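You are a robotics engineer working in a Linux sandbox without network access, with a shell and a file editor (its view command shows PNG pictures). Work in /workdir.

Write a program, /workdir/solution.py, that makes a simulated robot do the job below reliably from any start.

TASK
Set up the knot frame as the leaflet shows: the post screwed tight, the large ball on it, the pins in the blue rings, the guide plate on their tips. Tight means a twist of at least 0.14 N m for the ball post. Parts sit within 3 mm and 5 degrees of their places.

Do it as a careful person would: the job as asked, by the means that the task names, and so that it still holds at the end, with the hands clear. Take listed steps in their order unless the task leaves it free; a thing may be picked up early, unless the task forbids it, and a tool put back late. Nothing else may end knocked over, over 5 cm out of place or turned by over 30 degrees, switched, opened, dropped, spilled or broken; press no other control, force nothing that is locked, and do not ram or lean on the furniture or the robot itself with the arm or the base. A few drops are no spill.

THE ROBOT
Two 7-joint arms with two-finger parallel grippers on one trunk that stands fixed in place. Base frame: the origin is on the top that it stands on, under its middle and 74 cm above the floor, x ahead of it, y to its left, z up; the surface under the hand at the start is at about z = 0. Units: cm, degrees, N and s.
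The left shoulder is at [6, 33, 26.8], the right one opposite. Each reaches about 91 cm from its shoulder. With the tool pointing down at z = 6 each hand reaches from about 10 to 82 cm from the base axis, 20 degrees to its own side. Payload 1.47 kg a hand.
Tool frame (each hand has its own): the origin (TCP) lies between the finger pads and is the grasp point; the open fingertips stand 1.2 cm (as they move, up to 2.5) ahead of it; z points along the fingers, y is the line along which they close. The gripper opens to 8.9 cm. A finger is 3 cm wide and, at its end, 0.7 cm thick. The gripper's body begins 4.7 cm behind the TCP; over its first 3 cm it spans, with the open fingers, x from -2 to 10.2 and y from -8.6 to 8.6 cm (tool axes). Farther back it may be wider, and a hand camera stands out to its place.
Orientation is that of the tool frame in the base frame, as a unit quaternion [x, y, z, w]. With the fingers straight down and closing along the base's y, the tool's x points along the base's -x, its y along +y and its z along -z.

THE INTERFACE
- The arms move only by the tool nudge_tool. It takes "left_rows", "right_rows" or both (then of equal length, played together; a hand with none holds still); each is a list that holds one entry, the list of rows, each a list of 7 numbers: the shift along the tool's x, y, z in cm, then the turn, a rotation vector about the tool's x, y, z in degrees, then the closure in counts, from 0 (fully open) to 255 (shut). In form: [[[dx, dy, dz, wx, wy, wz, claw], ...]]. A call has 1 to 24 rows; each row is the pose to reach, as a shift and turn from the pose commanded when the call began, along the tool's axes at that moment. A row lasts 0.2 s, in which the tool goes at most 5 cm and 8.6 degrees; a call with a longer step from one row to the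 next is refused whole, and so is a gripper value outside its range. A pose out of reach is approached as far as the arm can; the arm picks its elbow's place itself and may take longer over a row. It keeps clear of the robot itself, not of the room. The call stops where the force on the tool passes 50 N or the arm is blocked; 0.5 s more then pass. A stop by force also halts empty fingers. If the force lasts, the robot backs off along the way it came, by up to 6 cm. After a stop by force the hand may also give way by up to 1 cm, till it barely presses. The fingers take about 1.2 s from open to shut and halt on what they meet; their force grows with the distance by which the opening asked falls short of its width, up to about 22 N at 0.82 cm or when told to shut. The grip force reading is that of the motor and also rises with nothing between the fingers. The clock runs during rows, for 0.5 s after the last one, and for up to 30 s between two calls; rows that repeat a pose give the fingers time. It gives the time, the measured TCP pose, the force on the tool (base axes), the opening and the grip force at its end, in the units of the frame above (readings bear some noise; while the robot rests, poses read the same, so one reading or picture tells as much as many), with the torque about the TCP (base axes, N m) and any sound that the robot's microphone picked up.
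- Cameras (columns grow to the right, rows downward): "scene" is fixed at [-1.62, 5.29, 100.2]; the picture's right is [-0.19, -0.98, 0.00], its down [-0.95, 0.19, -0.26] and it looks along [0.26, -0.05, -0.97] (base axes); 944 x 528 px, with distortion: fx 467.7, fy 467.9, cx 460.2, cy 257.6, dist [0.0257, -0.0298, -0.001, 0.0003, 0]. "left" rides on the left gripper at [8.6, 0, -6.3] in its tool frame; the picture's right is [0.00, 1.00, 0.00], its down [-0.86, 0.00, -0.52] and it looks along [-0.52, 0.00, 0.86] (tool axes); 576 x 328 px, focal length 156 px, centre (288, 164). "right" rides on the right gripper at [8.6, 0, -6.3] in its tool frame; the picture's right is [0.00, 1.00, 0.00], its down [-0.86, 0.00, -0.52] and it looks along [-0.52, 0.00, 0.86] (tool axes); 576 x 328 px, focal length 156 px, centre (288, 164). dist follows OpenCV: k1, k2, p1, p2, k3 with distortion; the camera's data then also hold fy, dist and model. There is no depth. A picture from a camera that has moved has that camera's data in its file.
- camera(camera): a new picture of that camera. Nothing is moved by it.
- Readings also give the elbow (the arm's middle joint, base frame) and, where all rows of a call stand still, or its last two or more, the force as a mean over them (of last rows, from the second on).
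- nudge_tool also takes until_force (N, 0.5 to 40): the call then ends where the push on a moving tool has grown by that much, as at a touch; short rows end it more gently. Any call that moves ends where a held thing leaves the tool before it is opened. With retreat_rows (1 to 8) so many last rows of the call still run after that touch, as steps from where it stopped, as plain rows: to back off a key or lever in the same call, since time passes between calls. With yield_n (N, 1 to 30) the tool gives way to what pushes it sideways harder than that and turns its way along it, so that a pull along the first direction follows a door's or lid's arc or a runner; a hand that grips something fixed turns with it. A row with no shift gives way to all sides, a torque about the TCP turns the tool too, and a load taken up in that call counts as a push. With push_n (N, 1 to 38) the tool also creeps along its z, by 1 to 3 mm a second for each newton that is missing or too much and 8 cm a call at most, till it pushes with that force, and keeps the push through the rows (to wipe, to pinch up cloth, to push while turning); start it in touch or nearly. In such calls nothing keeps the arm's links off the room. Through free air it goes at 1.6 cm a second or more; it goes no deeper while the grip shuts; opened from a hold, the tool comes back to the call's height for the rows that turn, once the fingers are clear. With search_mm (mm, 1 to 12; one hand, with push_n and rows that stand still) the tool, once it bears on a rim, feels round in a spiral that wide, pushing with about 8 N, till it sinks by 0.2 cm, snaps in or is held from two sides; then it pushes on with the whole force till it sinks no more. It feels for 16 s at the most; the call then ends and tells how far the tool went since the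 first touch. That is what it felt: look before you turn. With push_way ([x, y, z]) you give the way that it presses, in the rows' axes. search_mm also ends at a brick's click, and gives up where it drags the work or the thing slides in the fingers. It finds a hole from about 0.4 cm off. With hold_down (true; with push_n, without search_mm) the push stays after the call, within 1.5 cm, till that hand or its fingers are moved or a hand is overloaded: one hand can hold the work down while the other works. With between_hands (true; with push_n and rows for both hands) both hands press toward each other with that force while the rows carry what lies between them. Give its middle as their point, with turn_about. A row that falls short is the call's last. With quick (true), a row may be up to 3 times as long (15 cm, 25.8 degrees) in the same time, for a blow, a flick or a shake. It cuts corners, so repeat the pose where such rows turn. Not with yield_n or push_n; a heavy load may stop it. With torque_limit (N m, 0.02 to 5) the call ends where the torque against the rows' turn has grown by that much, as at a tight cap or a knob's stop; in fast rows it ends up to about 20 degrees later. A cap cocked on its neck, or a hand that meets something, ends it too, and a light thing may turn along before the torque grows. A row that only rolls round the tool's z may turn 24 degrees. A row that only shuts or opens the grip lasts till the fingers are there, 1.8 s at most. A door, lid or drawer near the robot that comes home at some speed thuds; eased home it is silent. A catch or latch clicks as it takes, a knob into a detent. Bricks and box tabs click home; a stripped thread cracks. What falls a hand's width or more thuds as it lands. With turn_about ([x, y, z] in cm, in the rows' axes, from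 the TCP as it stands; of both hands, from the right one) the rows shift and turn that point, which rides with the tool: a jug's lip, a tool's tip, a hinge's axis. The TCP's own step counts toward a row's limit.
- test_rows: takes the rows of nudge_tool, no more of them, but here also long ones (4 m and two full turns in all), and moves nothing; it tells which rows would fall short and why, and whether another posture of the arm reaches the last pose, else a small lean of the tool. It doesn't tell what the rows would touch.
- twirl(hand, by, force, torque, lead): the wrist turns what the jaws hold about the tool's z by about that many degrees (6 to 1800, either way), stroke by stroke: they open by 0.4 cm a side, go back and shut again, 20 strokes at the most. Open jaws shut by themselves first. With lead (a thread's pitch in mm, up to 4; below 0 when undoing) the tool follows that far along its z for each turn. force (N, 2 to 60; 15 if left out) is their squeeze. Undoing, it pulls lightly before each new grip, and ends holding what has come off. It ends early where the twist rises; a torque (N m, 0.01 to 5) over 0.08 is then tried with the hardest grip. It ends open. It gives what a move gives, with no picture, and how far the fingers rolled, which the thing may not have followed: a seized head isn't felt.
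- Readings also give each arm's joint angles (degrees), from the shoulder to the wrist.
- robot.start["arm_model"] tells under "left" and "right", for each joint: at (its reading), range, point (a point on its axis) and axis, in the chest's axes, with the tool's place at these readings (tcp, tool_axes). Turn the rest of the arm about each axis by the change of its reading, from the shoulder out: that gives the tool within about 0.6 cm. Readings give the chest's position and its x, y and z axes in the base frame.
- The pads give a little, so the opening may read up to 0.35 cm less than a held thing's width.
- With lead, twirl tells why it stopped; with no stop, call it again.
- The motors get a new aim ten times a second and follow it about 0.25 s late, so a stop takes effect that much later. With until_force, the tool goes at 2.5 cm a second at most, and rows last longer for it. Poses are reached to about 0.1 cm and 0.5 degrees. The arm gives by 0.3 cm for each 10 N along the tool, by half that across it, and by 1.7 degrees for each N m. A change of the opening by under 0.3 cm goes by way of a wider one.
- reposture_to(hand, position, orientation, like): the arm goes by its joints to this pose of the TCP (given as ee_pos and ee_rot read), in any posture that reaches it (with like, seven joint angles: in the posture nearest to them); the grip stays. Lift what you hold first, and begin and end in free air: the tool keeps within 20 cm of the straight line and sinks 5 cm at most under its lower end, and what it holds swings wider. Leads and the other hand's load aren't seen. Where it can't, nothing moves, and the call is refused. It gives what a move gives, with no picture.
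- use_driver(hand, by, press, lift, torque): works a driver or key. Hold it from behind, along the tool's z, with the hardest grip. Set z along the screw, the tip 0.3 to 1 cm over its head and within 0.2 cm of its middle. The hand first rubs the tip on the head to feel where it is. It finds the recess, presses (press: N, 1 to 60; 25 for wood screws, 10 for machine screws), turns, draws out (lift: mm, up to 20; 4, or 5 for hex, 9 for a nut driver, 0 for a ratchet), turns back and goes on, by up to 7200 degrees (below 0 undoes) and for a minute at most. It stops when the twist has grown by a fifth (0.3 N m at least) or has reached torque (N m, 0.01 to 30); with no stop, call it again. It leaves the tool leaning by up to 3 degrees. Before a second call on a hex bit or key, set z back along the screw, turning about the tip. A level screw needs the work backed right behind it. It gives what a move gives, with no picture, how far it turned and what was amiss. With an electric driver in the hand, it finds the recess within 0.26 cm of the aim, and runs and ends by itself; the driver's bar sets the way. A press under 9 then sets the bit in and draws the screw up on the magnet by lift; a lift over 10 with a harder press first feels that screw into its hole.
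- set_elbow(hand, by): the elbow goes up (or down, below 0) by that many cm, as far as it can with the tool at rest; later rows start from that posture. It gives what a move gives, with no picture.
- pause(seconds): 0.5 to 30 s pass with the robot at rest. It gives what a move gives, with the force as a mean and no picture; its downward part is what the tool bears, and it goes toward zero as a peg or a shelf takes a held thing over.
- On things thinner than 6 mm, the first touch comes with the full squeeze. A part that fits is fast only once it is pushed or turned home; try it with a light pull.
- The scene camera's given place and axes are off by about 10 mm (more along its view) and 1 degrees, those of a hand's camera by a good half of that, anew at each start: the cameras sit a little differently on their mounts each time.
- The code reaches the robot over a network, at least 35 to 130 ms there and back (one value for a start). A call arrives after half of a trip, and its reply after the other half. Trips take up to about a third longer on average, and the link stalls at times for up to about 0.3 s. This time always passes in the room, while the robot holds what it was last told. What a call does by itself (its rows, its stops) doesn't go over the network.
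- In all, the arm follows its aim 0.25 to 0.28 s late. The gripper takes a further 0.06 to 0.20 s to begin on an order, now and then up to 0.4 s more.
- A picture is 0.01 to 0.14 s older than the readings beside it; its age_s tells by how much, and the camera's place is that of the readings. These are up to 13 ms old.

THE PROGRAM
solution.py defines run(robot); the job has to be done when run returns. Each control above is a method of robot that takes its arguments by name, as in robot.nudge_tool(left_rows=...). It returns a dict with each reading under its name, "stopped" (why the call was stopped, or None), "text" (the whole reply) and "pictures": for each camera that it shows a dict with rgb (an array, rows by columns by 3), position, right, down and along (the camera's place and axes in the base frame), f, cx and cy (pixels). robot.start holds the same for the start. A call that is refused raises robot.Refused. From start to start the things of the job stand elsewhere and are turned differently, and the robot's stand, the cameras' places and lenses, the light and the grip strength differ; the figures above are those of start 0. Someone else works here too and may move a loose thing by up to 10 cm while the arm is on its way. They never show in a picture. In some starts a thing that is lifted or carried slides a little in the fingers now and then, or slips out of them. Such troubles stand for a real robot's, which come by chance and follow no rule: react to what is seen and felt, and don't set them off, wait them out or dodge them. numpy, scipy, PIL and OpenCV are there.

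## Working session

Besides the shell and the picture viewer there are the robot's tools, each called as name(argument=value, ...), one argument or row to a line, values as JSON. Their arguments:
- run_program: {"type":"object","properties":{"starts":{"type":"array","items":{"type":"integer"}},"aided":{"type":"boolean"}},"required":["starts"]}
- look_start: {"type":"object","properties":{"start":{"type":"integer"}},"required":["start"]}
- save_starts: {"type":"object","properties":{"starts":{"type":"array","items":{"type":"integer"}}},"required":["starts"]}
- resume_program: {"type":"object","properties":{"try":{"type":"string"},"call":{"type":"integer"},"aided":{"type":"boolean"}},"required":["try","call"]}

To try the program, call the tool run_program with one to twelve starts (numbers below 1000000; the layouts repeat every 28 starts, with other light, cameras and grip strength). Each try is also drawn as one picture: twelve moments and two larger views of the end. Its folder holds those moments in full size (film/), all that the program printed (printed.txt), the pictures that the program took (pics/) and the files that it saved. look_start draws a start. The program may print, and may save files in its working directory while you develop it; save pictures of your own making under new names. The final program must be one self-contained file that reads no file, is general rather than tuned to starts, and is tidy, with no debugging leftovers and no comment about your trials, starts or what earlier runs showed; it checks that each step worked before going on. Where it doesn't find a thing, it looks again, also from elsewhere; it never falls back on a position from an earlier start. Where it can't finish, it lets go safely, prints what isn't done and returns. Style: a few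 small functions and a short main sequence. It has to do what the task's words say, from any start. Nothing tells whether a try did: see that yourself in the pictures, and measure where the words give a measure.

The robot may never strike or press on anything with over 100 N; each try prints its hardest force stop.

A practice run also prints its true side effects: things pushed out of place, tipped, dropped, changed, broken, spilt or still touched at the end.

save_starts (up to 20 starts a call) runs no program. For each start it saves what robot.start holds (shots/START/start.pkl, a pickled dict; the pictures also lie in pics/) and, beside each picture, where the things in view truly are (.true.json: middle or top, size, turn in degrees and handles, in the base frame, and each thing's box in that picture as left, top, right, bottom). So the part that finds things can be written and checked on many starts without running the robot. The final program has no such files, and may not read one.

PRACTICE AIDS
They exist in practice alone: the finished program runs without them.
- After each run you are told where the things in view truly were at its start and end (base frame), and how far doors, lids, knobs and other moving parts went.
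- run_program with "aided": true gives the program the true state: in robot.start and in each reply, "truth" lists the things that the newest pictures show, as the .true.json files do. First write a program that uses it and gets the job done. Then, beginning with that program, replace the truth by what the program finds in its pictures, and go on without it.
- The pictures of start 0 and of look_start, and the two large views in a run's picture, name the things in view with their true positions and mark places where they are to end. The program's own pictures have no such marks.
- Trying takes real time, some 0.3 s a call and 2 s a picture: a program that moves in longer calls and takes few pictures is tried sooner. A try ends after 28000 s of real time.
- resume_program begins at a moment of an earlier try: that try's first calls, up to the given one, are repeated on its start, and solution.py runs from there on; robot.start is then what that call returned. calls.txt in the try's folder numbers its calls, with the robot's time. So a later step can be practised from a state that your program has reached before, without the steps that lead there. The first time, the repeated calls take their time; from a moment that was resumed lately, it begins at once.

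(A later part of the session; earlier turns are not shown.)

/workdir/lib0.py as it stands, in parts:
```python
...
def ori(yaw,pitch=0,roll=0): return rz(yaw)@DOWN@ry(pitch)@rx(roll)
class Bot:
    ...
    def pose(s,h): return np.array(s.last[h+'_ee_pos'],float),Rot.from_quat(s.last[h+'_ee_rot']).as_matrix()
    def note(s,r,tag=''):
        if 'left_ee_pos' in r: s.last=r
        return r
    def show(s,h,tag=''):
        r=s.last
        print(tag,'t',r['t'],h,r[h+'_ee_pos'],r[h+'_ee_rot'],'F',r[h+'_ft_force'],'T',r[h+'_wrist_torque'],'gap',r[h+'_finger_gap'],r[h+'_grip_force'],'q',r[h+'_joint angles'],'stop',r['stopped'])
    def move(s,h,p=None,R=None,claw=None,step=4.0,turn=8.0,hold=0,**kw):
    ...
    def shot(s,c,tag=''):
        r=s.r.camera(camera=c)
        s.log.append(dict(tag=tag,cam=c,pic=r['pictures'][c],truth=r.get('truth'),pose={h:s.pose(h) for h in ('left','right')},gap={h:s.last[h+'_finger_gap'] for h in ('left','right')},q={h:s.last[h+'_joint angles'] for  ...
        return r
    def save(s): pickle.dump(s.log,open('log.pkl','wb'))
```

View /workdir/v/a.png

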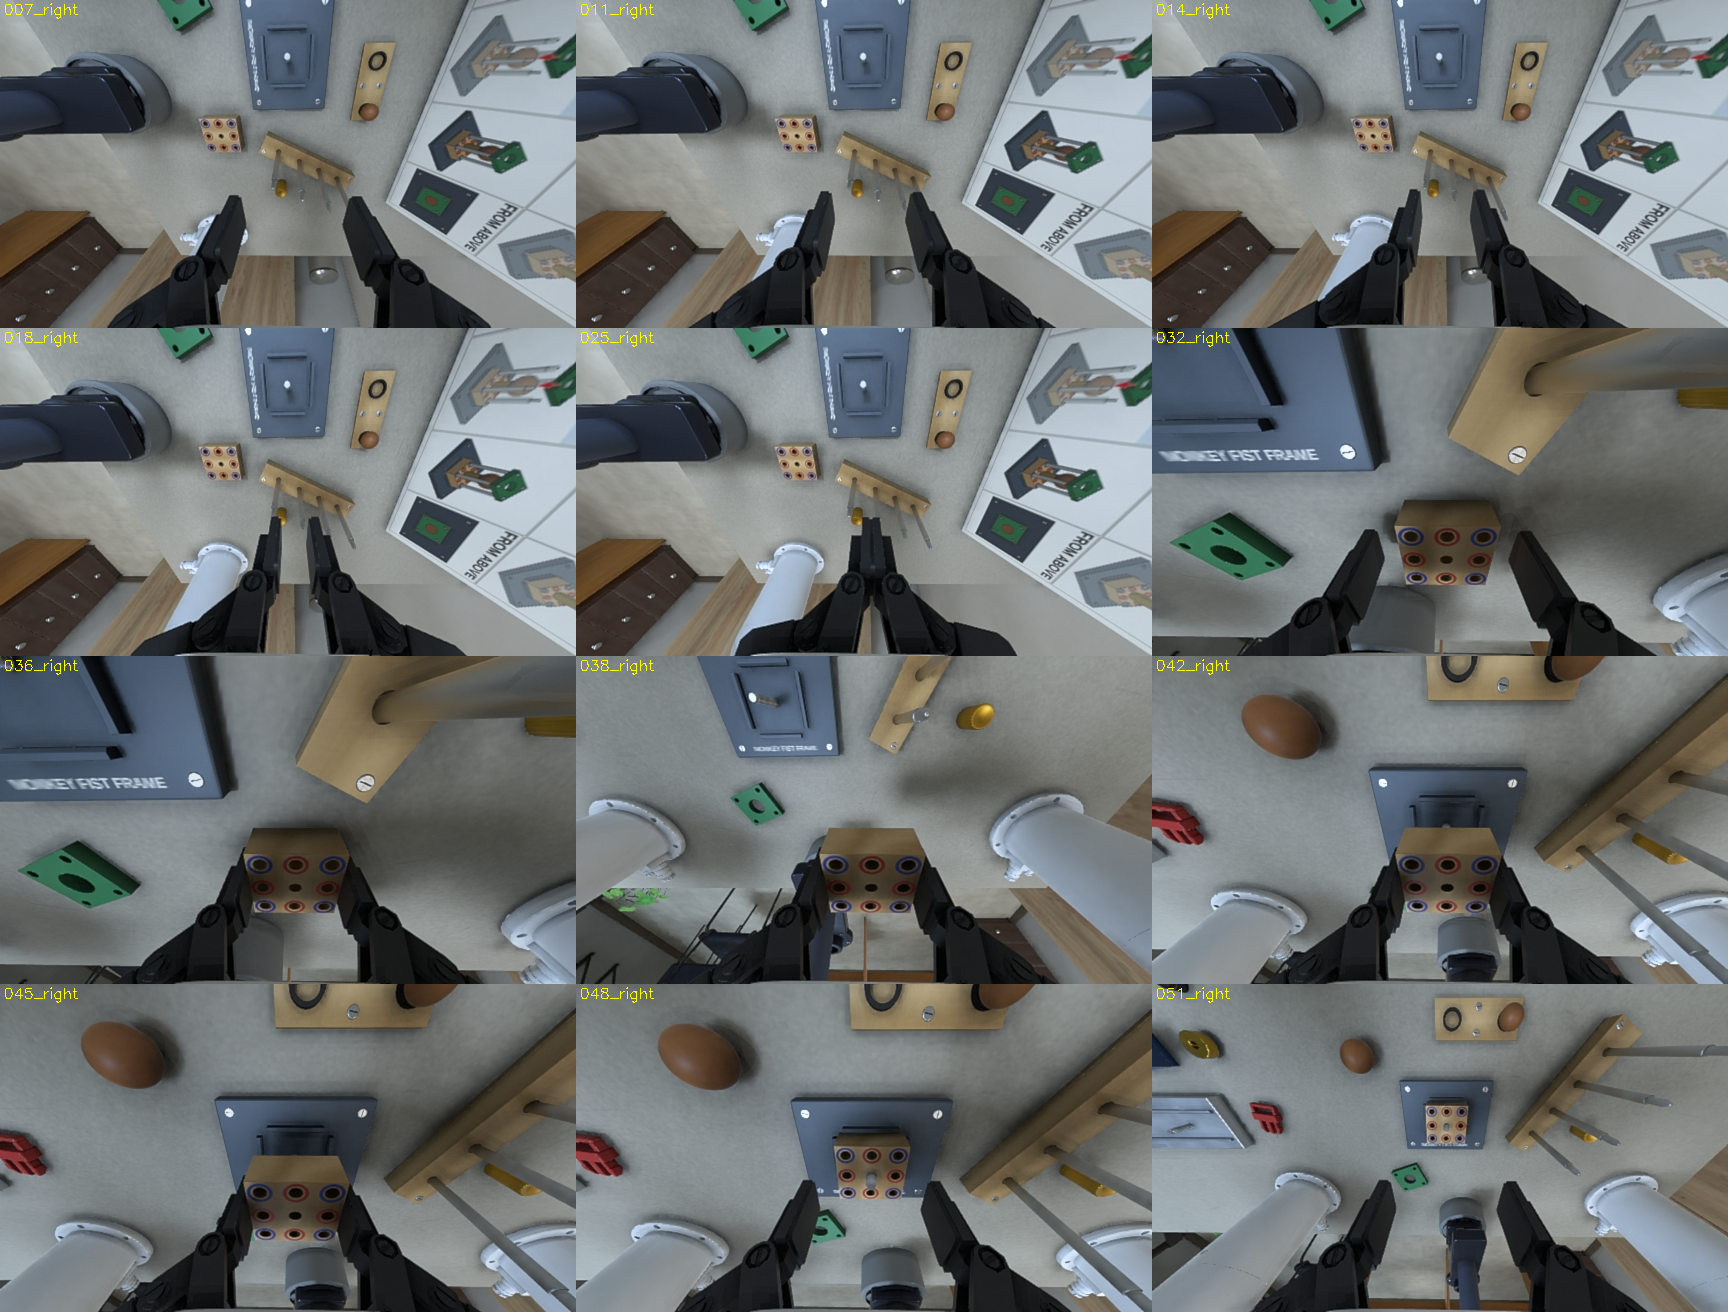

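```bash
cd /workdir; cat lib0.py > solution.py; cat >> solution.py <<'E'
def T(b,name):
    return [t for t in b.truth if t['name']==name]
def run(robot):
    b=Bot(robot); h='right'; B=np.array([23.27,4.05])
    def look(*cams):
        for c in cams:
            r=b.shot(c)
        b.truth=r['truth']
    def pr(*names):
        for n in names:
            for t in T(b,n): print('   truth',n,t['centre'],t['yaw'],t['tilt'],t['foot_top_z'])
    def extra(r): print('    ',[l for l in r['text'].split('\n') if not l.startswith(('left','right','chest','t:'))], [k for k in r if not k.startswith(('left','right','chest'))])
    def short(tag=''):
        r=b.last; print(tag,r['t'],r[h+'_ee_pos'],r[h+'_ee_rot'],'F',r[h+'_ft_force'],'T',r[h+'_wrist_torque'],'gap',r[h+'_finger_gap'],r[h+'_grip_force'])
    def go(p,R=None,tag='',**kw):
        kw.setdefault('hold',2)
        r=b.move(h,p,R,**kw); short(tag)
        if 'until_force' in kw or 'push_n' in kw: extra(r)
        return r
    def fine(p,R,**kw):
        go(p,R,**kw); errs=[]
        for i in range(4):
            q,Q=b.pose(h); e=np.array(p)-q; w=Rot.from_matrix(R@Q.T); errs.append((e.round(2).tolist(),w.as_rotvec(degrees=True).round(1).tolist()))
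            if np.linalg.norm(e)<.03: break
            b.move(h,b.cmd[h][0]+e,b.cmd[h][1],hold=2)
        print('   fine',errs)
    def rel(d,**kw): return go(b.cmd[h][0]+d,**kw)
    def grip(c):
        r=b.move(h,claw=c); r=b.move(h,hold=2); short('grip %d'%c)
    b.move('left',[35,33,32])
    go([30,-25,30],ori(-90)); go([24,-6,20],ori(-91))
    go([12.5,-6.1,20],ori(-181)); fine([12.5,-6.1,2.6],ori(-181),step=2); grip(255)
    go([12.5,-6.1,16],step=2)
    go([*B,16],ori(-180)); fine([*B,8],ori(-180),step=2); look(h); pr('pin block')
    rel([0,0,-5],until_force=8,step=.3,hold=0); look(h); pr('pin block')
    grip(40); go([*B,20]); look(h); pr('pin block')
    # post
    P=[21.6,-17.6]; R=ori(-118+90+90+0); R=ori(-298)
    go([24,-10,24],ori(-240),claw=100); go([*P,24],R); b.show(h); fine([*P,3.2],R,step=2); look(h); grip(255); look(h)
    go([*P,18],step=2); go([24,-10,22],ori(-240)); go([*B,18],ori(-180)); fine([*B,9],ori(-180),step=2); look(h); pr('ball post')
    rel([0,0,-3],until_force=5,step=.2,hold=0); look(h); pr('ball post')
    r=b.note(robot.twirl(hand=h,by=720,force=15,torque=.2,lead=1.0)); b.cmd[h]=b.pose(h); short('twirl'); extra(r); look(h); pr('ball post')
    for i in range(3):
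        r=b.note(robot.twirl(hand=h,by=1800,force=15,torque=.2,lead=1.0)); b.cmd[h]=b.pose(h); short('twirl'); extra(r); look(h); pr('ball post')
    b.save()
E
```

```text
(no output)
```

run_program(
  starts=[0],
  aided=true,
)

```text
start 0: the program ran to its end; ended at 83 s after 52 calls; force stops 0; side effects: none; picture: runs/006_start0/film.png
truly, at the start (base frame, cm): pin block middle [12.5, -6.1, 1.3], turned 179.0 degrees; large core ball middle [31.6, 15.1, 1.9], turned 17.0 degrees; frame pin middle [21.5, -9.2, 6.2], turned 90.0 degrees; frame pin middle [25.0, -11.1, 6.2], turned 90.0 degrees; frame pin middle [28.6, -12.9, 6.2], turned 90.0 degrees; frame pin middle [32.1, -14.8, 6.2], turned 90.0 degrees; guide plate middle [10.8, 10.8, 0.5], turned 112.0 degrees; ball post middle [21.6, -17.6, 1.6], turned -79.0 degrees; knot frame leaflet middle [53.9, -1.8, 13.3], turned -90.0 degrees; small core ball middle [35.3, -2.9, 2.1], turned 90.0 degrees; spindle cap middle [38.8, 34.0, 0.9], turned -90.0 degrees; thumb nut middle [32.8, 35.0, 0.8], turned -90.0 degrees; red buckle tongue middle [22.9, 32.2, 0.7], turned -10.0 degrees; short post middle [32.1, 43.7, 3.1], turned 96.0 degrees; green bobbin middle [40.3, 48.5, 2.2], turned 90.0 degrees
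truly, at the end (base frame, cm): pin block middle [23.3, 4.0, 2.5], turned 180.0 degrees; large core ball middle [31.6, 15.1, 1.9], turned 17.0 degrees; frame pin middle [21.5, -9.2, 6.2], turned 90.0 degrees; frame pin middle [25.0, -11.1, 6.2], turned 90.0 degrees; frame pin middle [28.6, -12.9, 6.2], turned 90.0 degrees; frame pin middle [32.1, -14.8, 6.2], turned 90.0 degrees; guide plate middle [10.8, 10.8, 0.5], turned 112.0 degrees; ball post middle [15.8, -15.0, 1.6], turned -89.0 degrees; small core ball middle [35.3, -2.9, 2.1], turned 90.0 degrees; red buckle tongue middle [22.9, 32.2, 0.7], turned -10.0 degrees; knot frame leaflet middle [53.9, -1.8, 13.3], turned -90.0 degrees; thumb nut middle [32.8, 35.0, 0.8], turned -90.0 degrees; spindle cap middle [38.8, 34.0, 0.9], turned -90.0 degrees; short post middle [32.1, 43.7, 3.1], turned 96.0 degrees; green bobbin middle [40.3, 48.5, 2.2], turned 90.0 degrees; bobbin spindle middle [39.8, 57.4, 4.2], turned 90.0 degrees
.02], [-0.0, -0.2, 0.2])]
grip 255 59.1 [21.59, -17.65, 3.24] [-0.514, 0.858, 0.001, -0.001] F [0.0, 0.1, -0.5] T [0.01, 0.01, -0.01] gap 0.0 18.4
 61.9 [21.54, -17.68, 17.98] [-0.514, 0.858, 0.001, -0.001] F [0.5, -0.3, 0.6] T [0.03, 0.0, -0.01] gap 0.0 17.7
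 64.5 [23.96, -9.9, 22.04] [0.865, -0.501, -0.002, 0.001] F [0.1, 0.3, 0.3] T [-0.04, 0.02, 0.01] gap 0.0 17.9
 67.1 [23.1, 4.12, 18.0] [1.0, -0.001, -0.002, 0.001] F [0.3, 0.3, 0.3] T [0.0, 0.02, -0.02] gap 0.0 17.9
 69.1 [23.14, 4.1, 8.98] [1.0, -0.002, -0.002, 0.001] F [-0.3, 0.2, -0.7] T [-0.01, -0.01, 0.01] gap 0.0 18.3
   fine [([0.13, -0.05, 0.02], [0.1, -0.2, 0.2]), ([0.0, -0.02, -0.01], [0.1, -0.2, 0.2])]
   truth ball post [15.8, -15.0, 1.6] -89.0 0 [0.0, 3.2]
 73.2 [23.35, 4.05, 7.43] [1.0, -0.002, -0.002, 0.001] F [-0.1, 0.4, 0.4] T [0.01, -0.04, 0.03] gap 0.0 17.6
     ["stopped in row 11 (right hand): the force on the tool changed by as much as was asked; the commanded pose now lies on the row's line, as far along as the tool got"] ['stopped', 'text', 't', 'stopped in row 11 (right hand)', 'truth', 'pictures']
   truth ball post [15.8, -15.0, 1.6] -89.0 0 [0.0, 3.2]
twirl 75.5 [23.35, 4.04, 7.43] [1.0, -0.002, -0.002, 0.001] F [0.0, 0.0, 0.3] T [-0.01, 0.02, -0.01] gap 0.0 18.5
     ['fingers rolled: 0.0', 'strokes: 0', 'stopped: the jaws are shut, and hold nothing'] ['stopped', 'text', 't', 'fingers rolled', 'strokes', 'truth', 'pictures']
   truth ball post [15.8, -15.0, 1.6] -89.0 0 [0.0, 3.2]
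twirl 77.7 [23.35, 4.04, 7.43] [1.0, -0.002, -0.002, 0.001] F [-0.2, 0.2, 0.1] T [-0.02, 0.0, -0.04] gap 0.0 18.0
     ['fingers rolled: 0.0', 'strokes: 0', 'stopped: the jaws are shut, and hold nothing'] ['stopped', 'text', 't', 'fingers rolled', 'strokes', 'truth', 'pictures']
   truth ball post [15.8, -15.0, 1.6] -89.0 0 [0.0, 3.2]
twirl 80.0 [23.35, 4.04, 7.43] [1.0, -0.002, -0.002, 0.001] F [-0.2, 0.0, 1.1] T [0.01, 0.01, 0.03] gap 0.0 18.2
     ['fingers rolled: 0.0', 'strokes: 0', 'stopped: the jaws are shut, and hold nothing'] ['stopped', 'text', 't', 'fingers rolled', 'strokes', 'truth', 'pictures']
   truth ball post [15.8, -15.0, 1.6] -89.0 0 [0.0, 3.2]
twirl 82.3 [23.35, 4.04, 7.43] [1.0, -0.002, -0.002, 0.001] F [0.1, -0.2, -0.6] T [0.02, -0.01, 0.0] gap 0.0 17.7
     ['fingers rolled: 0.0', 'strokes: 0', 'stopped: the jaws are shut, and hold nothing'] ['stopped', 'text', 't', 'fingers rolled', 'strokes', 'truth', 'pictures']
   truth ball post [15.8, -15.0, 1.6] -89.0 0 [0.0, 3.2]
```

```bash
cd /workdir; cat $(ls -d runs/* | tail -1)/printed.txt | cut -c1-420
```

```text
 6.0 [29.98, -25.14, 29.93] [0.708, 0.707, -0.002, 0.001] F [-0.3, -0.1, 0.5] T [0.0, 0.03, -0.01] gap 8.87 0.2
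 8.3 [23.84, -5.93, 19.97] [0.712, 0.702, -0.001, -0.001] F [-0.1, 0.6, -0.4] T [-0.03, -0.03, 0.0] gap 8.87 0.0
 11.7 [12.5, -6.06, 20.05] [1.0, -0.008, -0.001, 0.0] F [-0.1, 1.0, -0.1] T [0.02, 0.02, 0.0] gap 8.87 0.1
 14.5 [12.55, -6.09, 2.75] [1.0, -0.008, -0.001, 0.0] F [0.0, 0.1, -0.2] T [0.0, 0.01, 0.0] gap 8.87 0.2
   fine [([-0.05, -0.01, -0.15], [-0.0, -0.1, -0.1]), ([0.06, 0.01, 0.08], [-0.0, -0.1, -0.1]), ([-0.05, 0.0, -0.01], [-0.0, -0.1, -0.1]), ([-0.05, 0.0, -0.01], [-0.0, -0.1, -0.1])]
grip 255 22.8 [12.44, -6.1, 2.52] [1.0, -0.007, -0.001, 0.0] F [-0.2, -0.1, 1.4] T [-0.05, 0.02, 0.03] gap 5.65 22.0
 25.2 [12.53, -6.15, 15.98] [1.0, -0.008, -0.001, 0.0] F [0.6, -0.5, -0.9] T [0.0, 0.02, -0.01] gap 5.65 21.5
 27.0 [23.29, 4.18, 15.83] [1.0, 0.002, 0.001, -0.001] F [-0.7, 0.1, 0.6] T [-0.03, 0.01, 0.04] gap 5.65 21.6
 28.9 [23.3, 4.18, 8.04] [1.0, 0.002, 0.001, -0.001] F [-0.4, 0.1, -0.3] T [0.0, 0.02, -0.01] gap 5.65 22.0
   fine [([-0.03, -0.13, -0.04], [-0.1, 0.1, -0.2]), ([0.0, 0.03, -0.01], [-0.1, 0.1, -0.2]), ([0.0, 0.03, -0.01], [-0.1, 0.1, -0.2]), ([0.0, 0.03, -0.01], [-0.1, 0.1, -0.2])]
   truth pin block [23.3, 4.0, 6.8] -180.0 0 [5.5, 8.0]
 37.6 [23.27, 3.96, 4.0] [1.0, 0.001, 0.001, 0.0] F [-0.9, -0.3, 0.8] T [-0.02, 0.03, -0.04] gap 5.65 21.4
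     ["stopped in row 16 (right hand): the force on the tool changed by as much as was asked; the commanded pose now lies on the row's line, as far along as the tool got"] ['stopped', 'text', 't', 'stopped in row 16 (right hand)', 'truth', 'pictures']
   truth pin block [23.3, 4.0, 2.7] -180.0 0 [1.5, 4.0]
grip 40 40.2 [23.27, 3.96, 4.0] [1.0, 0.001, 0.001, 0.0] F [0.2, 0.1, 0.3] T [0.01, 0.02, -0.01] gap 7.43 0.1
 42.2 [23.14, 3.87, 19.92] [1.0, 0.001, 0.001, 0.0] F [0.6, 0.9, -0.4] T [-0.05, 0.0, 0.0] gap 7.43 0.0
   truth pin block [23.3, 4.0, 2.5] 180.0 0 [1.2, 3.7]
 45.0 [24.01, -10.07, 23.91] [0.866, -0.5, -0.003, 0.0] F [-0.7, 0.7, 0.2] T [-0.03, -0.04, -0.02] gap 5.41 0.1
 47.6 [21.51, -17.56, 24.08] [-0.514, 0.858, 0.0, 0.001] F [-0.4, -0.2, 0.6] T [-0.03, 0.0, -0.01] gap 5.41 0.0
 t 47.6 right [21.51, -17.56, 24.08] [-0.514, 0.858, 0.0, 0.001] F [-0.4, -0.2, 0.6] T [-0.03, 0.0, -0.01] gap 5.41 0.0 q [2.6, -64.2, 29.1, 154.6, 26.1, 86.8, 132.8] stop None
 51.2 [21.39, -17.69, 3.22] [-0.514, 0.858, 0.001, -0.001] F [-0.2, -0.2, -0.6] T [0.03, -0.02, 0.01] gap 5.41 0.1
   fine [([0.21, 0.09, -0.02], [-0.0, -0.2, 0.2]), ([-0.11, -0.11, 0.06], [-0.0, -0.2, 0.2]), ([-0.01, -0.03, -0.02], [-0.0, -0.2, 0.2]), ([-0.01, -0.03, -0.02], [-0.0, -0.2, 0.2])]
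grip 255 59.1 [21.59, -17.65, 3.24] [-0.514, 0.858, 0.001, -0.001] F [0.0, 0.1, -0.5] T [0.01, 0.01, -0.01] gap 0.0 18.4
 61.9 [21.54, -17.68, 17.98] [-0.514, 0.858, 0.001, -0.001] F [0.5, -0.3, 0.6] T [0.03, 0.0, -0.01] gap 0.0 17.7
 64.5 [23.96, -9.9, 22.04] [0.865, -0.501, -0.002, 0.001] F [0.1, 0.3, 0.3] T [-0.04, 0.02, 0.01] gap 0.0 17.9
 67.1 [23.1, 4.12, 18.0] [1.0, -0.001, -0.002, 0.001] F [0.3, 0.3, 0.3] T [0.0, 0.02, -0.02] gap 0.0 17.9
 69.1 [23.14, 4.1, 8.98] [1.0, -0.002, -0.002, 0.001] F [-0.3, 0.2, -0.7] T [-0.01, -0.01, 0.01] gap 0.0 18.3
   fine [([0.13, -0.05, 0.02], [0.1, -0.2, 0.2]), ([0.0, -0.02, -0.01], [0.1, -0.2, 0.2])]
   truth ball post [15.8, -15.0, 1.6] -89.0 0 [0.0, 3.2]
 73.2 [23.35, 4.05, 7.43] [1.0, -0.002, -0.002, 0.001] F [-0.1, 0.4, 0.4] T [0.01, -0.04, 0.03] gap 0.0 17.6
     ["stopped in row 11 (right hand): the force on the tool changed by as much as was asked; the commanded pose now lies on the row's line, as far along as the tool got"] ['stopped', 'text', 't', 'stopped in row 11 (right hand)', 'truth', 'pictures']
   truth ball post [15.8, -15.0, 1.6] -89.0 0 [0.0, 3.2]
twirl 75.5 [23.35, 4.04, 7.43] [1.0, -0.002, -0.002, 0.001] F [0.0, 0.0, 0.3] T [-0.01, 0.02, -0.01] gap 0.0 18.5
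     ['fingers rolled: 0.0', 'strokes: 0', 'stopped: the jaws are shut, and hold nothing'] ['stopped', 'text', 't', 'fingers rolled', 'strokes', 'truth', 'pictures']
   truth ball post [15.8, -15.0, 1.6] -89.0 0 [0.0, 3.2]
twirl 77.7 [23.35, 4.04, 7.43] [1.0, -0.002, -0.002, 0.001] F [-0.2, 0.2, 0.1] T [-0.02, 0.0, -0.04] gap 0.0 18.0
     ['fingers rolled: 0.0', 'strokes: 0', 'stopped: the jaws are shut, and hold nothing'] ['stopped', 'text', 't', 'fingers rolled', 'strokes', 'truth', 'pictures']
   truth ball post [15.8, -15.0, 1.6] -89.0 0 [0.0, 3.2]
twirl 80.0 [23.35, 4.04, 7.43] [1.0, -0.002, -0.002, 0.001] F [-0.2, 0.0, 1.1] T [0.01, 0.01, 0.03] gap 0.0 18.2
     ['fingers rolled: 0.0', 'strokes: 0', 'stopped: the jaws are shut, and hold nothing'] ['stopped', 'text', 't', 'fingers rolled', 'strokes', 'truth', 'pictures']
   truth ball post [15.8, -15.0, 1.6] -89.0 0 [0.0, 3.2]
twirl 82.3 [23.35, 4.04, 7.43] [1.0, -0.002, -0.002, 0.001] F [0.1, -0.2, -0.6] T [0.02, -0.01, 0.0] gap 0.0 17.7
     ['fingers rolled: 0.0', 'strokes: 0', 'stopped: the jaws are shut, and hold nothing'] ['stopped', 'text', 't', 'fingers rolled', 'strokes', 'truth', 'pictures']
   truth ball post [15.8, -15.0, 1.6] -89.0 0 [0.0, 3.2]
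```

```bash
cd /workdir; python3 - <<'E'
import pickle
L=pickle.load(open('runs/006_start0/log.pkl','rb'))
for e in L: print(e['pose']['right'][0],[t['centre'] for t in e['truth'] if t['name']=='ball post'])
s=open('solution.py').read()
i=s.index("    b.move('left',[35,33,32])")
s=s[:i]+'''    b.move('left',[35,33,32])
    go([30,-25,30],ori(-90)); go([24,-6,20],ori(-91))
    go([12.5,-6.1,20],ori(-181)); look(h); pr('ball post'); fine([12.5,-6.1,3.2],ori(-181),step=2); grip(255)
    go([12.5,-6.1,16],step=2)
    go([*B,16],ori(-180)); fine([*B,8.6],ori(-180),step=2); look(h); pr('pin block')
    rel([0,0,-5],until_force=8,step=.3,hold=0); look(h); pr('pin block')
    grip(40); go([*B,20]); look(h); pr('pin block')
    # post
    R=ori(-298); P=[21.6,-17.6]
    go([24,-10,24],ori(-240),claw=100); look(h); pr('ball post'); go([*P,24],R); look(h); pr('ball post')
    go([*P,17]); look(h); pr('ball post');  go([*P,12]); look(h); pr('ball post');  go([*P,8]); look(h); pr('ball post')
    go([*P,18]); look(h); P=T(b,'ball post')[0]['centre'][:2]; go([*P,18])
    fine([*P,3.6],R,step=2); look(h); grip(255); look(h)
    go([*P,18],step=2); go([24,-10,22],ori(-240)); go([*B,18],ori(-180)); fine([*B,9.5],ori(-180),step=2); look(h); pr('ball post')
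    rel([0,0,-3],until_force=5,step=.2,hold=0); look(h); pr('ball post')
    r=b.note(robot.twirl(hand=h,by=720,force=15,torque=.2,lead=1.0)); b.cmd[h]=b.pose(h); short('twirl'); extra(r); look(h); pr('ball post')
    for i in range(2):
        r=b.note(robot.twirl(hand=h,by=1800,force=15,torque=.2,lead=1.0)); b.cmd[h]=b.pose(h); short('twirl'); extra(r); look(h); pr('ball post')
    b.save()
'''
open('solution.py','w').write(s)
E
```

```text
[23.27  4.02  8.01] [[21.6, -17.6, 1.6]]
[23.27  3.96  4.  ] [[21.6, -17.6, 1.6]]
[23.14  3.87 19.92] [[21.6, -17.6, 1.6]]
[ 21.61 -17.57   3.22] [[15.8, -15.0, 1.6]]
[ 21.59 -17.65   3.24] [[15.8, -15.0, 1.6]]
[23.27  4.07  9.01] [[15.8, -15.0, 1.6]]
[23.35  4.05  7.43] [[15.8, -15.0, 1.6]]
[23.35  4.04  7.43] [[15.8, -15.0, 1.6]]
[23.35  4.04  7.43] [[15.8, -15.0, 1.6]]
[23.35  4.04  7.43] [[15.8, -15.0, 1.6]]
[23.35  4.04  7.43] [[15.8, -15.0, 1.6]]
```

run_program(
  starts=[0],
  aided=true,
)

```text
start 0: the program ran to its end; ended at 218 s after 65 calls; force stops 1, the hardest at 50 N; side effects: none; picture: runs/007_start0/film.png
truly, at the start (base frame, cm): pin block middle [12.5, -6.1, 1.3], turned 179.0 degrees; large core ball middle [31.6, 15.1, 1.9], turned 17.0 degrees; frame pin middle [21.5, -9.2, 6.2], turned 90.0 degrees; frame pin middle [25.0, -11.1, 6.2], turned 90.0 degrees; frame pin middle [28.6, -12.9, 6.2], turned 90.0 degrees; frame pin middle [32.1, -14.8, 6.2], turned 90.0 degrees; guide plate middle [10.8, 10.8, 0.5], turned 112.0 degrees; ball post middle [21.6, -17.6, 1.6], turned -79.0 degrees; knot frame leaflet middle [53.9, -1.8, 13.3], turned -90.0 degrees; small core ball middle [35.3, -2.9, 2.1], turned 90.0 degrees; spindle cap middle [38.8, 34.0, 0.9], turned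 -90.0 degrees; thumb nut middle [32.8, 35.0, 0.8], turned -90.0 degrees; red buckle tongue middle [22.9, 32.2, 0.7], turned -10.0 degrees; short post middle [32.1, 43.7, 3.1], turned 96.0 degrees; green bobbin middle [40.3, 48.5, 2.2], turned 90.0 degrees
truly, at the end (base frame, cm): pin block middle [10.7, -13.2, 1.3], turned 176.0 degrees; large core ball middle [31.6, 15.1, 1.9], turned 17.0 degrees; frame pin middle [21.5, -9.2, 6.2], turned 90.0 degrees; frame pin middle [25.0, -11.1, 6.2], turned 90.0 degrees; frame pin middle [28.6, -12.9, 6.2], turned 90.0 degrees; frame pin middle [32.1, -14.8, 6.2], turned 90.0 degrees; guide plate middle [10.8, 10.8, 0.5], turned 112.0 degrees; ball post middle [23.3, 4.0, 5.3], turned -50.0 degrees; small core ball middle [35.3, -2.9, 2.1], turned 90.0 degrees; red buckle tongue middle [22.9, 32.2, 0.7], turned -10.0 degrees; knot frame leaflet middle [53.9, -1.8, 13.3], turned -90.0 degrees; thumb nut middle [32.8, 35.0, 0.8], turned -90.0 degrees; spindle cap middle [38.8, 34.0, 0.9], turned -90.0 degrees; short post middle [32.1, 43.7, 3.1], turned 96.0 degrees; green bobbin middle [40.3, 48.5, 2.2], turned 90.0 degrees; bobbin spindle middle [39.8, 57.4, 4.2], turned 90.0 degrees
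3, -0.01, -0.04], [0.0, 0.0, 0.2]), ([0.03, -0.01, -0.04], [0.0, 0.0, 0.2])]
grip 255 65.4 [21.58, -17.59, 3.56] [-0.514, 0.858, 0.0, 0.0] F [0.2, -0.8, 0.0] T [-0.01, -0.02, 0.01] gap 2.21 21.8
 68.1 [21.44, -17.7, 17.96] [-0.514, 0.858, 0.0, 0.0] F [0.1, -0.2, -1.6] T [0.02, -0.01, 0.0] gap 2.21 21.7
 70.9 [23.99, -10.04, 21.94] [0.865, -0.502, 0.0, 0.0] F [0.2, -0.2, -0.7] T [0.01, 0.0, 0.0] gap 2.21 21.2
 73.5 [23.21, 3.97, 17.91] [1.0, -0.002, -0.001, -0.002] F [0.2, 0.7, -0.6] T [-0.01, 0.04, 0.04] gap 2.21 22.3
 75.6 [23.24, 3.9, 9.46] [1.0, -0.002, -0.001, -0.002] F [1.1, -0.2, -0.7] T [0.04, 0.03, 0.0] gap 2.21 21.7
   fine [([0.03, 0.15, 0.04], [-0.2, -0.1, 0.2]), ([-0.01, -0.08, 0.04], [-0.2, -0.1, 0.2]), ([-0.01, 0.02, -0.06], [-0.2, -0.1, 0.2]), ([0.0, 0.03, -0.02], [-0.2, -0.1, 0.2])]
   truth ball post [23.2, 4.0, 7.5] 38.0 0 [5.9, 9.2]
 82.7 [23.17, 4.09, 8.57] [1.0, -0.002, -0.001, -0.002] F [-0.5, -0.3, 0.8] T [0.0, 0.02, 0.05] gap 2.21 22.1
     ['stops so far: 1, the hardest at 50 N', "stopped in row 7 (right hand): the force on the tool changed by as much as was asked; the commanded pose now lies on the row's line, as far along as the tool got"] ['stopped', 'text', 't', 'stops so far', 'stopped in row 7 (right hand)', 'truth', 'pictures']
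   truth ball post [23.2, 4.1, 6.6] 38.0 0 [5.0, 8.2]
twirl 132.0 [23.32, 3.99, 8.22] [1.0, -0.001, 0.004, 0.002] F [-0.3, 0.2, -0.4] T [0.01, 0.03, 0.01] gap 3.39 0.1
     ['stops so far: 1, the hardest at 50 N', 'fingers rolled: 720.0', 'strokes: 6'] ['stopped', 'text', 't', 'stops so far', 'fingers rolled', 'strokes', 'truth', 'pictures']
   truth ball post [23.3, 4.0, 5.6] 41.0 0 [4.0, 7.2]
twirl 205.4 [23.29, 4.04, 8.0] [0.767, 0.642, 0.006, -0.002] F [-0.1, 0.8, -0.2] T [0.04, 0.03, -0.04] gap 3.31 0.1
     ['stops so far: 1, the hardest at 50 N', 'fingers rolled: 803.0', 'strokes: 8', 'stopped: the twist at the wrist rose to the torque asked for'] ['stopped', 'text', 't', 'stops so far', 'fingers rolled', 'strokes', 'truth', 'pictures']
   truth ball post [23.3, 4.0, 5.3] -50.0 0 [3.7, 6.9]
twirl 218.3 [23.31, 4.06, 7.97] [0.859, 0.512, 0.006, -0.003] F [0.3, -0.5, -0.2] T [0.03, -0.02, -0.01] gap 3.44 0.0
     ['stops so far: 1, the hardest at 50 N', 'fingers rolled: 2.0', 'strokes: 2', 'stopped: the twist at the wrist rose to the torque asked for'] ['stopped', 'text', 't', 'stops so far', 'fingers rolled', 'strokes', 'truth', 'pictures']
   truth ball post [23.3, 4.0, 5.3] -50.0 0 [3.7, 6.9]
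```

```bash
cd /workdir; cat $(ls -d runs/* | tail -1)/printed.txt | cut -c1-330 | sed -n '3,33p'
```

```text
 11.7 [12.54, -6.17, 20.03] [1.0, -0.009, -0.002, -0.001] F [-0.1, 0.4, -0.3] T [-0.01, 0.03, -0.01] gap 8.87 0.1
   truth ball post [21.6, -17.6, 1.6] -79.0 0 [0.0, 3.2]
 14.4 [12.56, -6.17, 3.68] [1.0, -0.01, -0.006, 0.006] F [-0.1, 0.1, 0.8] T [-0.05, -0.04, 0.01] gap 8.87 0.1
   fine [([-0.06, 0.07, -0.48], [0.7, -0.7, 0.1]), ([0.01, -0.05, -0.1], [0.3, -0.5, 0.0]), ([0.01, 0.0, -0.05], [0.3, -0.5, 0.0]), ([0.01, 0.0, -0.05], [0.3, -0.5, 0.0])]
grip 255 22.7 [12.56, -6.17, 2.93] [1.0, -0.011, -0.004, 0.004] F [0.2, -0.3, 0.2] T [-0.01, 0.0, -0.04] gap 0.0 18.2
 25.1 [12.52, -6.19, 15.99] [1.0, -0.011, -0.004, 0.004] F [-0.7, 0.2, 1.1] T [0.01, -0.01, -0.04] gap 0.0 17.8
 27.0 [23.24, 4.05, 15.89] [1.0, 0.002, 0.001, -0.002] F [0.4, 0.1, 0.0] T [0.0, 0.01, -0.03] gap 0.0 17.8
 28.8 [23.24, 4.12, 8.7] [1.0, 0.002, 0.002, -0.002] F [-0.2, 0.5, -0.6] T [0.0, 0.0, 0.02] gap 0.0 18.3
   fine [([0.03, -0.07, -0.1], [-0.2, 0.2, -0.2]), ([-0.08, -0.06, 0.0], [-0.3, 0.2, -0.2]), ([0.05, 0.02, -0.01], [-0.3, 0.2, -0.2]), ([-0.07, 0.05, 0.02], [-0.3, 0.2, -0.2])]
   truth pin block [10.7, -13.2, 1.3] 176.0 0 [0.0, 2.5]
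 35.7 [23.14, 4.04, 7.42] [1.0, 0.002, 0.001, -0.002] F [0.1, 0.3, 0.2] T [0.04, 0.01, 0.01] gap 0.0 17.8
     ['stops so far: 1, the hardest at 50 N', "stopped in row 6 (right hand): the force on the tool changed by as much as was asked; the commanded pose now lies on the row's line, as far along as the tool got"] ['stopped', 'text', 't', 'stops so far', 'stopped in row 6 (right hand)', 'truth', 'pictures']
   truth pin block [10.7, -13.2, 1.3] 176.0 0 [0.0, 2.5]
grip 40 39.1 [23.13, 3.96, 7.44] [1.0, 0.002, 0.002, -0.002] F [0.7, 0.2, 0.7] T [-0.04, -0.02, -0.04] gap 7.51 0.1
 40.9 [23.29, 3.85, 19.9] [1.0, 0.002, 0.002, -0.002] F [-0.2, -0.2, -0.5] T [-0.02, 0.0, 0.03] gap 7.51 0.1
   truth pin block [10.7, -13.2, 1.3] 176.0 0 [0.0, 2.5]
 43.7 [24.0, -10.2, 23.9] [0.865, -0.502, 0.0, 0.001] F [-0.1, -0.8, 0.0] T [0.02, 0.01, 0.0] gap 5.4 0.1
   truth ball post [21.6, -17.6, 1.6] -79.0 0 [0.0, 3.2]
 46.5 [21.54, -17.72, 24.02] [-0.513, 0.858, 0.0, 0.0] F [0.9, 0.3, -0.3] T [0.05, -0.02, 0.0] gap 5.4 0.0
   truth ball post [21.6, -17.6, 1.6] -79.0 0 [0.0, 3.2]
 48.2 [21.42, -17.68, 17.0] [-0.514, 0.858, -0.001, -0.001] F [0.5, 0.2, -0.7] T [0.01, 0.03, 0.03] gap 5.4 0.0
   truth ball post [21.6, -17.6, 1.6] -79.0 0 [0.0, 3.2]
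 49.8 [21.67, -17.71, 11.98] [-0.514, 0.858, -0.001, -0.001] F [-0.9, 0.7, 0.1] T [-0.02, 0.04, 0.0] gap 5.4 0.1
   truth ball post [21.6, -17.6, 1.6] -79.0 0 [0.0, 3.2]
 51.5 [21.58, -17.76, 7.96] [-0.514, 0.858, -0.001, -0.001] F [-0.1, 0.0, -0.5] T [0.03, 0.01, 0.0] gap 5.4 0.1
   truth ball post [21.6, -17.6, 1.6] -79.0 0 [0.0, 3.2]
 53.2 [21.54, -17.46, 17.86] [-0.514, 0.858, 0.0, 0.0] F [-0.3, 0.9, 0.9] T [0.02, 0.0, -0.02] gap 5.4 0.0
 54.6 [21.53, -17.46, 17.86] [-0.514, 0.858, 0.0, 0.0] F [0.4, 0.4, 0.2] T [0.02, 0.02, -0.01] gap 5.4 0.0
 57.5 [21.53, -17.73, 3.56] [-0.514, 0.858, -0.001, -0.001] F [0.2, -0.2, 0.9] T [0.0, -0.01, 0.01] gap 5.4 0.1
   fine [([0.07, 0.13, 0.04], [0.2, -0.0, 0.2]), ([-0.13, -0.09, 0.06], [0.0, 0.0, 0.2]), ([0.03, -0.01, -0.04], [0.0, 0.0, 0.2]), ([0.03, -0.01, -0.04], [0.0, 0.0, 0.2])]
grip 255 65.4 [21.58, -17.59, 3.56] [-0.514, 0.858, 0.0, 0.0] F [0.2, -0.8, 0.0] T [-0.01, -0.02, 0.01] gap 2.21 21.8
```

```bash
cd /workdir
cat lib0.py > aid.py; cat >> aid.py <<'E'
class A(Bot):
    h='right'
    def T(b,name): return [t for t in b.truth if t['name']==name]
    def look(b,*cams):
        for c in cams or (b.h,): r=b.shot(c)
        b.truth=r['truth']
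    def pr(b,*names):
        for n in names:
            for t in b.T(n): print('   truth',n,t['centre'],t['yaw'],t['tilt'],t['foot_top_z'])
    def extra(b,r): print('    ',[l[:150] for l in r['text'].split('\n') if not l.startswith(('left','right','chest','t:'))])
    def short(b,tag=''):
        r=b.last;h=b.h; print(tag,r['t'],r[h+'_ee_pos'],'F',r[h+'_ft_force'],'T',r[h+'_wrist_torque'],'gap',r[h+'_finger_gap'],r[h+'_grip_force'])
    def go(b,p,R=None,tag='',**kw):
        kw.setdefault('hold',2)
        r=b.move(b.h,p,R,**kw)
        if r['stopped'] or 'push_n' in kw or 'until_force' in kw: b.short(tag); b.extra(r)
        return r
    def fine(b,p,R=None,**kw):
        h=b.h; R=b.cmd[h][1] if R is None else R
        b.go(p,R,**kw); errs=[]
        for i in range(4):
            q,Q=b.pose(h); e=np.array(p)-q; errs.append(round(float(np.linalg.norm(e)),2))
            if np.linalg.norm(e)<.04: break
            b.move(h,b.cmd[h][0]+e*.7,b.cmd[h][1],hold=2)
        print('   fine',errs,b.pose(h)[0])
    def rel(b,d,**kw): return b.go(b.cmd[b.h][0]+d,**kw)
    def grip(b,c):
        b.move(b.h,claw=c); b.move(b.h,hold=2); b.short('grip %d'%c)
    def pick(b,name,yawf,z,claw,top=18):
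        for k in range(4):
            b.look(b.h); t=b.T(name)[0]; P=t['centre'][:2]; R=ori(yawf(t['yaw']))
            b.go([*P,top],R,claw=claw); ok=True
            for zz in (12,8,6):
                if zz<=z+2: continue
                b.go([*P,zz],R); b.look()
                if np.linalg.norm(np.subtract(b.T(name)[0]['centre'][:2],P))>.3: print('MOVED at',zz); ok=False; break
            if ok: break
            b.rel([0,0,10])
        b.fine([*P,z],R,step=1); b.look(); b.grip(255); b.look(); b.go([*P,top]); b.look(); b.pr(name)
def near(y,t): return y+90*round((t-y)/90)
E
cat aid.py > solution.py; cat >> solution.py <<'E'
def run(robot):
    b=A(robot); h='right'; B=np.array([23.27,4.05]); R=ori(-180)
    b.move('left',[35,33,32])
    b.go([30,-25,30],ori(-90)); b.go([24,-6,20],ori(-120))
    b.pick('pin block',lambda y:near(y,-180),3.2,0)
    b.go([*B,18],R); b.fine([*B,8.6],step=2); b.look(); b.pr('pin block')
    b.rel([0,0,-5],until_force=8,step=.3,hold=0); b.look(); b.pr('pin block')
    b.grip(40); b.go([*B,20]); b.look(); b.pr('pin block')
    b.go([24,-10,24],ori(-240),claw=100)
    b.pick('ball post',lambda y:-298,3.6,100)
    b.go([24,-10,22],ori(-240)); b.go([*B,18],R); b.fine([*B,9.2],step=2); b.look(); b.pr('ball post')
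    b.go(None,push_n=10,search_mm=3,hold=0); b.look(); b.pr('ball post')
    r=b.note(robot.twirl(hand=h,by=1800,force=15,torque=.2,lead=1.25)); b.cmd[h]=b.pose(h); b.short('twirl'); b.extra(r); b.look(); b.pr('ball post')
    b.claw[h]=100; b.rel([0,0,10]); b.go([*B,20],R)
    b.pick('large core ball',lambda y:-180,2.8,50)
    b.go([*B,18],R); b.fine([*B,10.5]); b.rel([0,0,-3],until_force=3,step=.2,hold=0); b.look(); b.pr('large core ball')
    b.grip(100); b.go([*B,22]); b.look(); b.pr('large core ball')
    for P,(dx,dy) in zip([(21.5,-9.2),(25.03,-11.07),(28.56,-12.93),(32.1,-14.8)],[(-2,2),(2,2),(-2,-2),(2,-2)]):
        R=ori(-208)
        b.go([*P,18],R,claw=190); b.look(); b.fine([*P,11.0],step=2); b.look(); b.grip(255); b.look(); b.go([*P,23],step=2); b.look()
        Q=B+[dx,dy]; R=ori(-180)
        b.go([*Q,23],R); b.fine([*Q,15.0],step=2); b.look(); b.pr('frame pin')
        b.rel([0,0,-3.5],until_force=5,step=.2,hold=0); b.look(); b.pr('frame pin')
        if b.pose(h)[0][2]>13.5: b.go(None,push_n=10,search_mm=3,hold=0)
        b.grip(200); b.go([*Q,22],step=2); b.look(); b.pr('frame pin')
    b.go([18,8,22])
    b.pick('guide plate',lambda y:near(y,-170),2.4,30,top=22)
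    b.go([*B,22],ori(-180)); b.fine([*B,16.4],step=2); b.look(h,'scene'); b.pr('guide plate')
    b.rel([0,0,-3],until_force=5,step=.2,hold=0); b.look(); b.pr('guide plate')
    b.grip(40); b.go([*B,24]); b.look(h,'scene'); b.pr('guide plate','frame pin')
    b.save()
E
```

```text
(no output)
```

run_program(
  starts=[0],
  aided=true,
)

```text
start 0: the program ran to its end; ended at 345 s after 229 calls; force stops 0; side effects: none; picture: runs/008_start0/film.png
truly, at the start (base frame, cm): pin block middle [12.5, -6.1, 1.3], turned 179.0 degrees; large core ball middle [31.6, 15.1, 1.9], turned 17.0 degrees; frame pin middle [21.5, -9.2, 6.2], turned 90.0 degrees; frame pin middle [25.0, -11.1, 6.2], turned 90.0 degrees; frame pin middle [28.6, -12.9, 6.2], turned 90.0 degrees; frame pin middle [32.1, -14.8, 6.2], turned 90.0 degrees; guide plate middle [10.8, 10.8, 0.5], turned 112.0 degrees; ball post middle [21.6, -17.6, 1.6], turned -79.0 degrees; knot frame leaflet middle [53.9, -1.8, 13.3], turned -90.0 degrees; small core ball middle [35.3, -2.9, 2.1], turned 90.0 degrees; spindle cap middle [38.8, 34.0, 0.9], turned -90.0 degrees; thumb nut middle [32.8, 35.0, 0.8], turned -90.0 degrees; red buckle tongue middle [22.9, 32.2, 0.7], turned -10.0 degrees; short post middle [32.1, 43.7, 3.1], turned 96.0 degrees; green bobbin middle [40.3, 48.5, 2.2], turned 90.0 degrees
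truly, at the end (base frame, cm): pin block middle [23.3, 4.0, 2.5], turned 180.0 degrees; large core ball middle [23.3, 4.0, 8.8], turned 21.0 degrees; frame pin middle [21.3, 6.0, 7.0], turned 125.0 degrees; frame pin middle [25.3, 6.0, 7.0], turned 125.0 degrees; frame pin middle [21.3, 2.0, 7.0], turned 124.0 degrees; frame pin middle [25.3, 2.0, 7.0], turned 123.0 degrees; guide plate middle [23.3, 4.0, 11.7], turned 90.0 degrees; ball post middle [23.3, 4.0, 5.5], turned 128.0 degrees; small core ball middle [35.3, -2.9, 2.1], turned 90.0 degrees; thumb nut middle [32.8, 35.0, 0.8], turned -90.0 degrees; spindle cap middle [38.8, 34.0, 0.9], turned -90.0 degrees; short post middle [32.1, 43.7, 3.1], turned 96.0 degrees; red buckle tongue middle [22.9, 32.2, 0.7], turned -10.0 degrees; knot frame leaflet middle [53.9, -1.8, 13.3], turned -90.0 degrees; green bobbin middle [40.3, 48.5, 2.2], turned 90.0 degrees; bobbin spindle middle [39.8, 57.4, 4.2], turned 90.0 degrees
in [25.3, 6.0, 7.0] 126.0 0 [1.2, 12.7]
   truth frame pin [21.3, 2.1, 7.0] 124.0 0 [1.2, 12.7]
   truth frame pin [32.1, -14.8, 6.2] 90.0 0 [0.4, 11.9]
   fine [0.08, 0.05, 0.05, 0.05] [ 32.01 -14.8   10.9 ]
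grip 255 271.7 [32.02, -14.81, 10.9] F [0.2, -0.6, -0.4] T [0.02, 0.01, -0.02] gap 0.8 22.2
   fine [0.1, 0.05, 0.08, 0.1] [25.19  2.09 15.08]
   truth frame pin [21.3, 6.0, 7.0] 125.0 0 [1.2, 12.7]
   truth frame pin [25.3, 6.0, 7.0] 126.0 0 [1.2, 12.7]
   truth frame pin [21.3, 2.1, 7.0] 124.0 0 [1.2, 12.7]
   truth frame pin [25.2, 2.1, 10.2] 121.0 0 [4.5, 16.0]
 285.2 [25.32, 2.16, 14.24] F [0.3, 0.3, 0.3] T [-0.03, 0.03, 0.0] gap 0.8 22.0
     ["stopped in row 7 (right hand): the force on the tool changed by as much as was asked; the commanded pose now lies on the row's line, as far along as t"]
   truth frame pin [21.3, 6.0, 7.0] 125.0 0 [1.2, 12.7]
   truth frame pin [25.3, 6.0, 7.0] 126.0 0 [1.2, 12.7]
   truth frame pin [21.3, 2.1, 7.0] 124.0 0 [1.2, 12.7]
   truth frame pin [25.3, 2.1, 9.4] 121.0 1 [3.7, 15.2]
 303.4 [25.86, 1.76, 12.11] F [-0.9, -0.4, 6.8] T [0.07, 0.15, 0.0] gap 0.8 22.3
     ['the right tool went since the first touch: [0.52, -0.38, -0.67]']
grip 200 306.2 [25.86, 1.7, 12.18] F [1.4, -1.4, 1.9] T [-0.01, 0.02, -0.01] gap 1.95 0.0
   truth frame pin [21.3, 6.0, 7.0] 125.0 0 [1.2, 12.7]
   truth frame pin [25.3, 6.0, 7.0] 125.0 0 [1.2, 12.7]
   truth frame pin [21.3, 2.0, 7.0] 124.0 0 [1.2, 12.7]
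   truth frame pin [25.3, 2.0, 7.0] 123.0 0 [1.2, 12.7]
   fine [0.62, 0.09, 0.14, 0.07] [10.79 10.88  2.43]
grip 255 326.3 [10.79, 10.88, 2.44] F [0.4, 0.5, -1.3] T [-0.02, 0.0, 0.04] gap 5.38 21.7
   truth guide plate [10.7, 10.6, 19.0] 112.0 0 [18.5, 19.5]
   fine [0.66, 0.15, 0.07, 0.09] [23.3   4.01 16.44]
   truth guide plate [23.4, 4.0, 14.0] 90.0 1 [13.4, 14.5]
 340.6 [23.29, 4.02, 14.19] F [0.4, 0.1, 1.4] T [0.02, 0.03, 0.04] gap 5.38 22.2
     ["stopped in row 14 (right hand): the force on the tool changed by as much as was asked; the commanded pose now lies on the row's line, as far along as "]
   truth guide plate [23.3, 4.0, 11.7] 90.0 1 [11.2, 12.3]
grip 40 343.2 [23.29, 4.02, 14.19] F [-0.6, 0.8, -0.6] T [-0.02, -0.01, -0.03] gap 7.51 0.0
   truth guide plate [23.3, 4.0, 11.7] 90.0 0 [11.2, 12.2]
   truth frame pin [21.3, 6.0, 7.0] 125.0 0 [1.2, 12.7]
   truth frame pin [25.3, 6.0, 7.0] 125.0 0 [1.2, 12.7]
   truth frame pin [21.3, 2.0, 7.0] 124.0 0 [1.2, 12.7]
   truth frame pin [25.3, 2.0, 7.0] 123.0 0 [1.2, 12.7]
```

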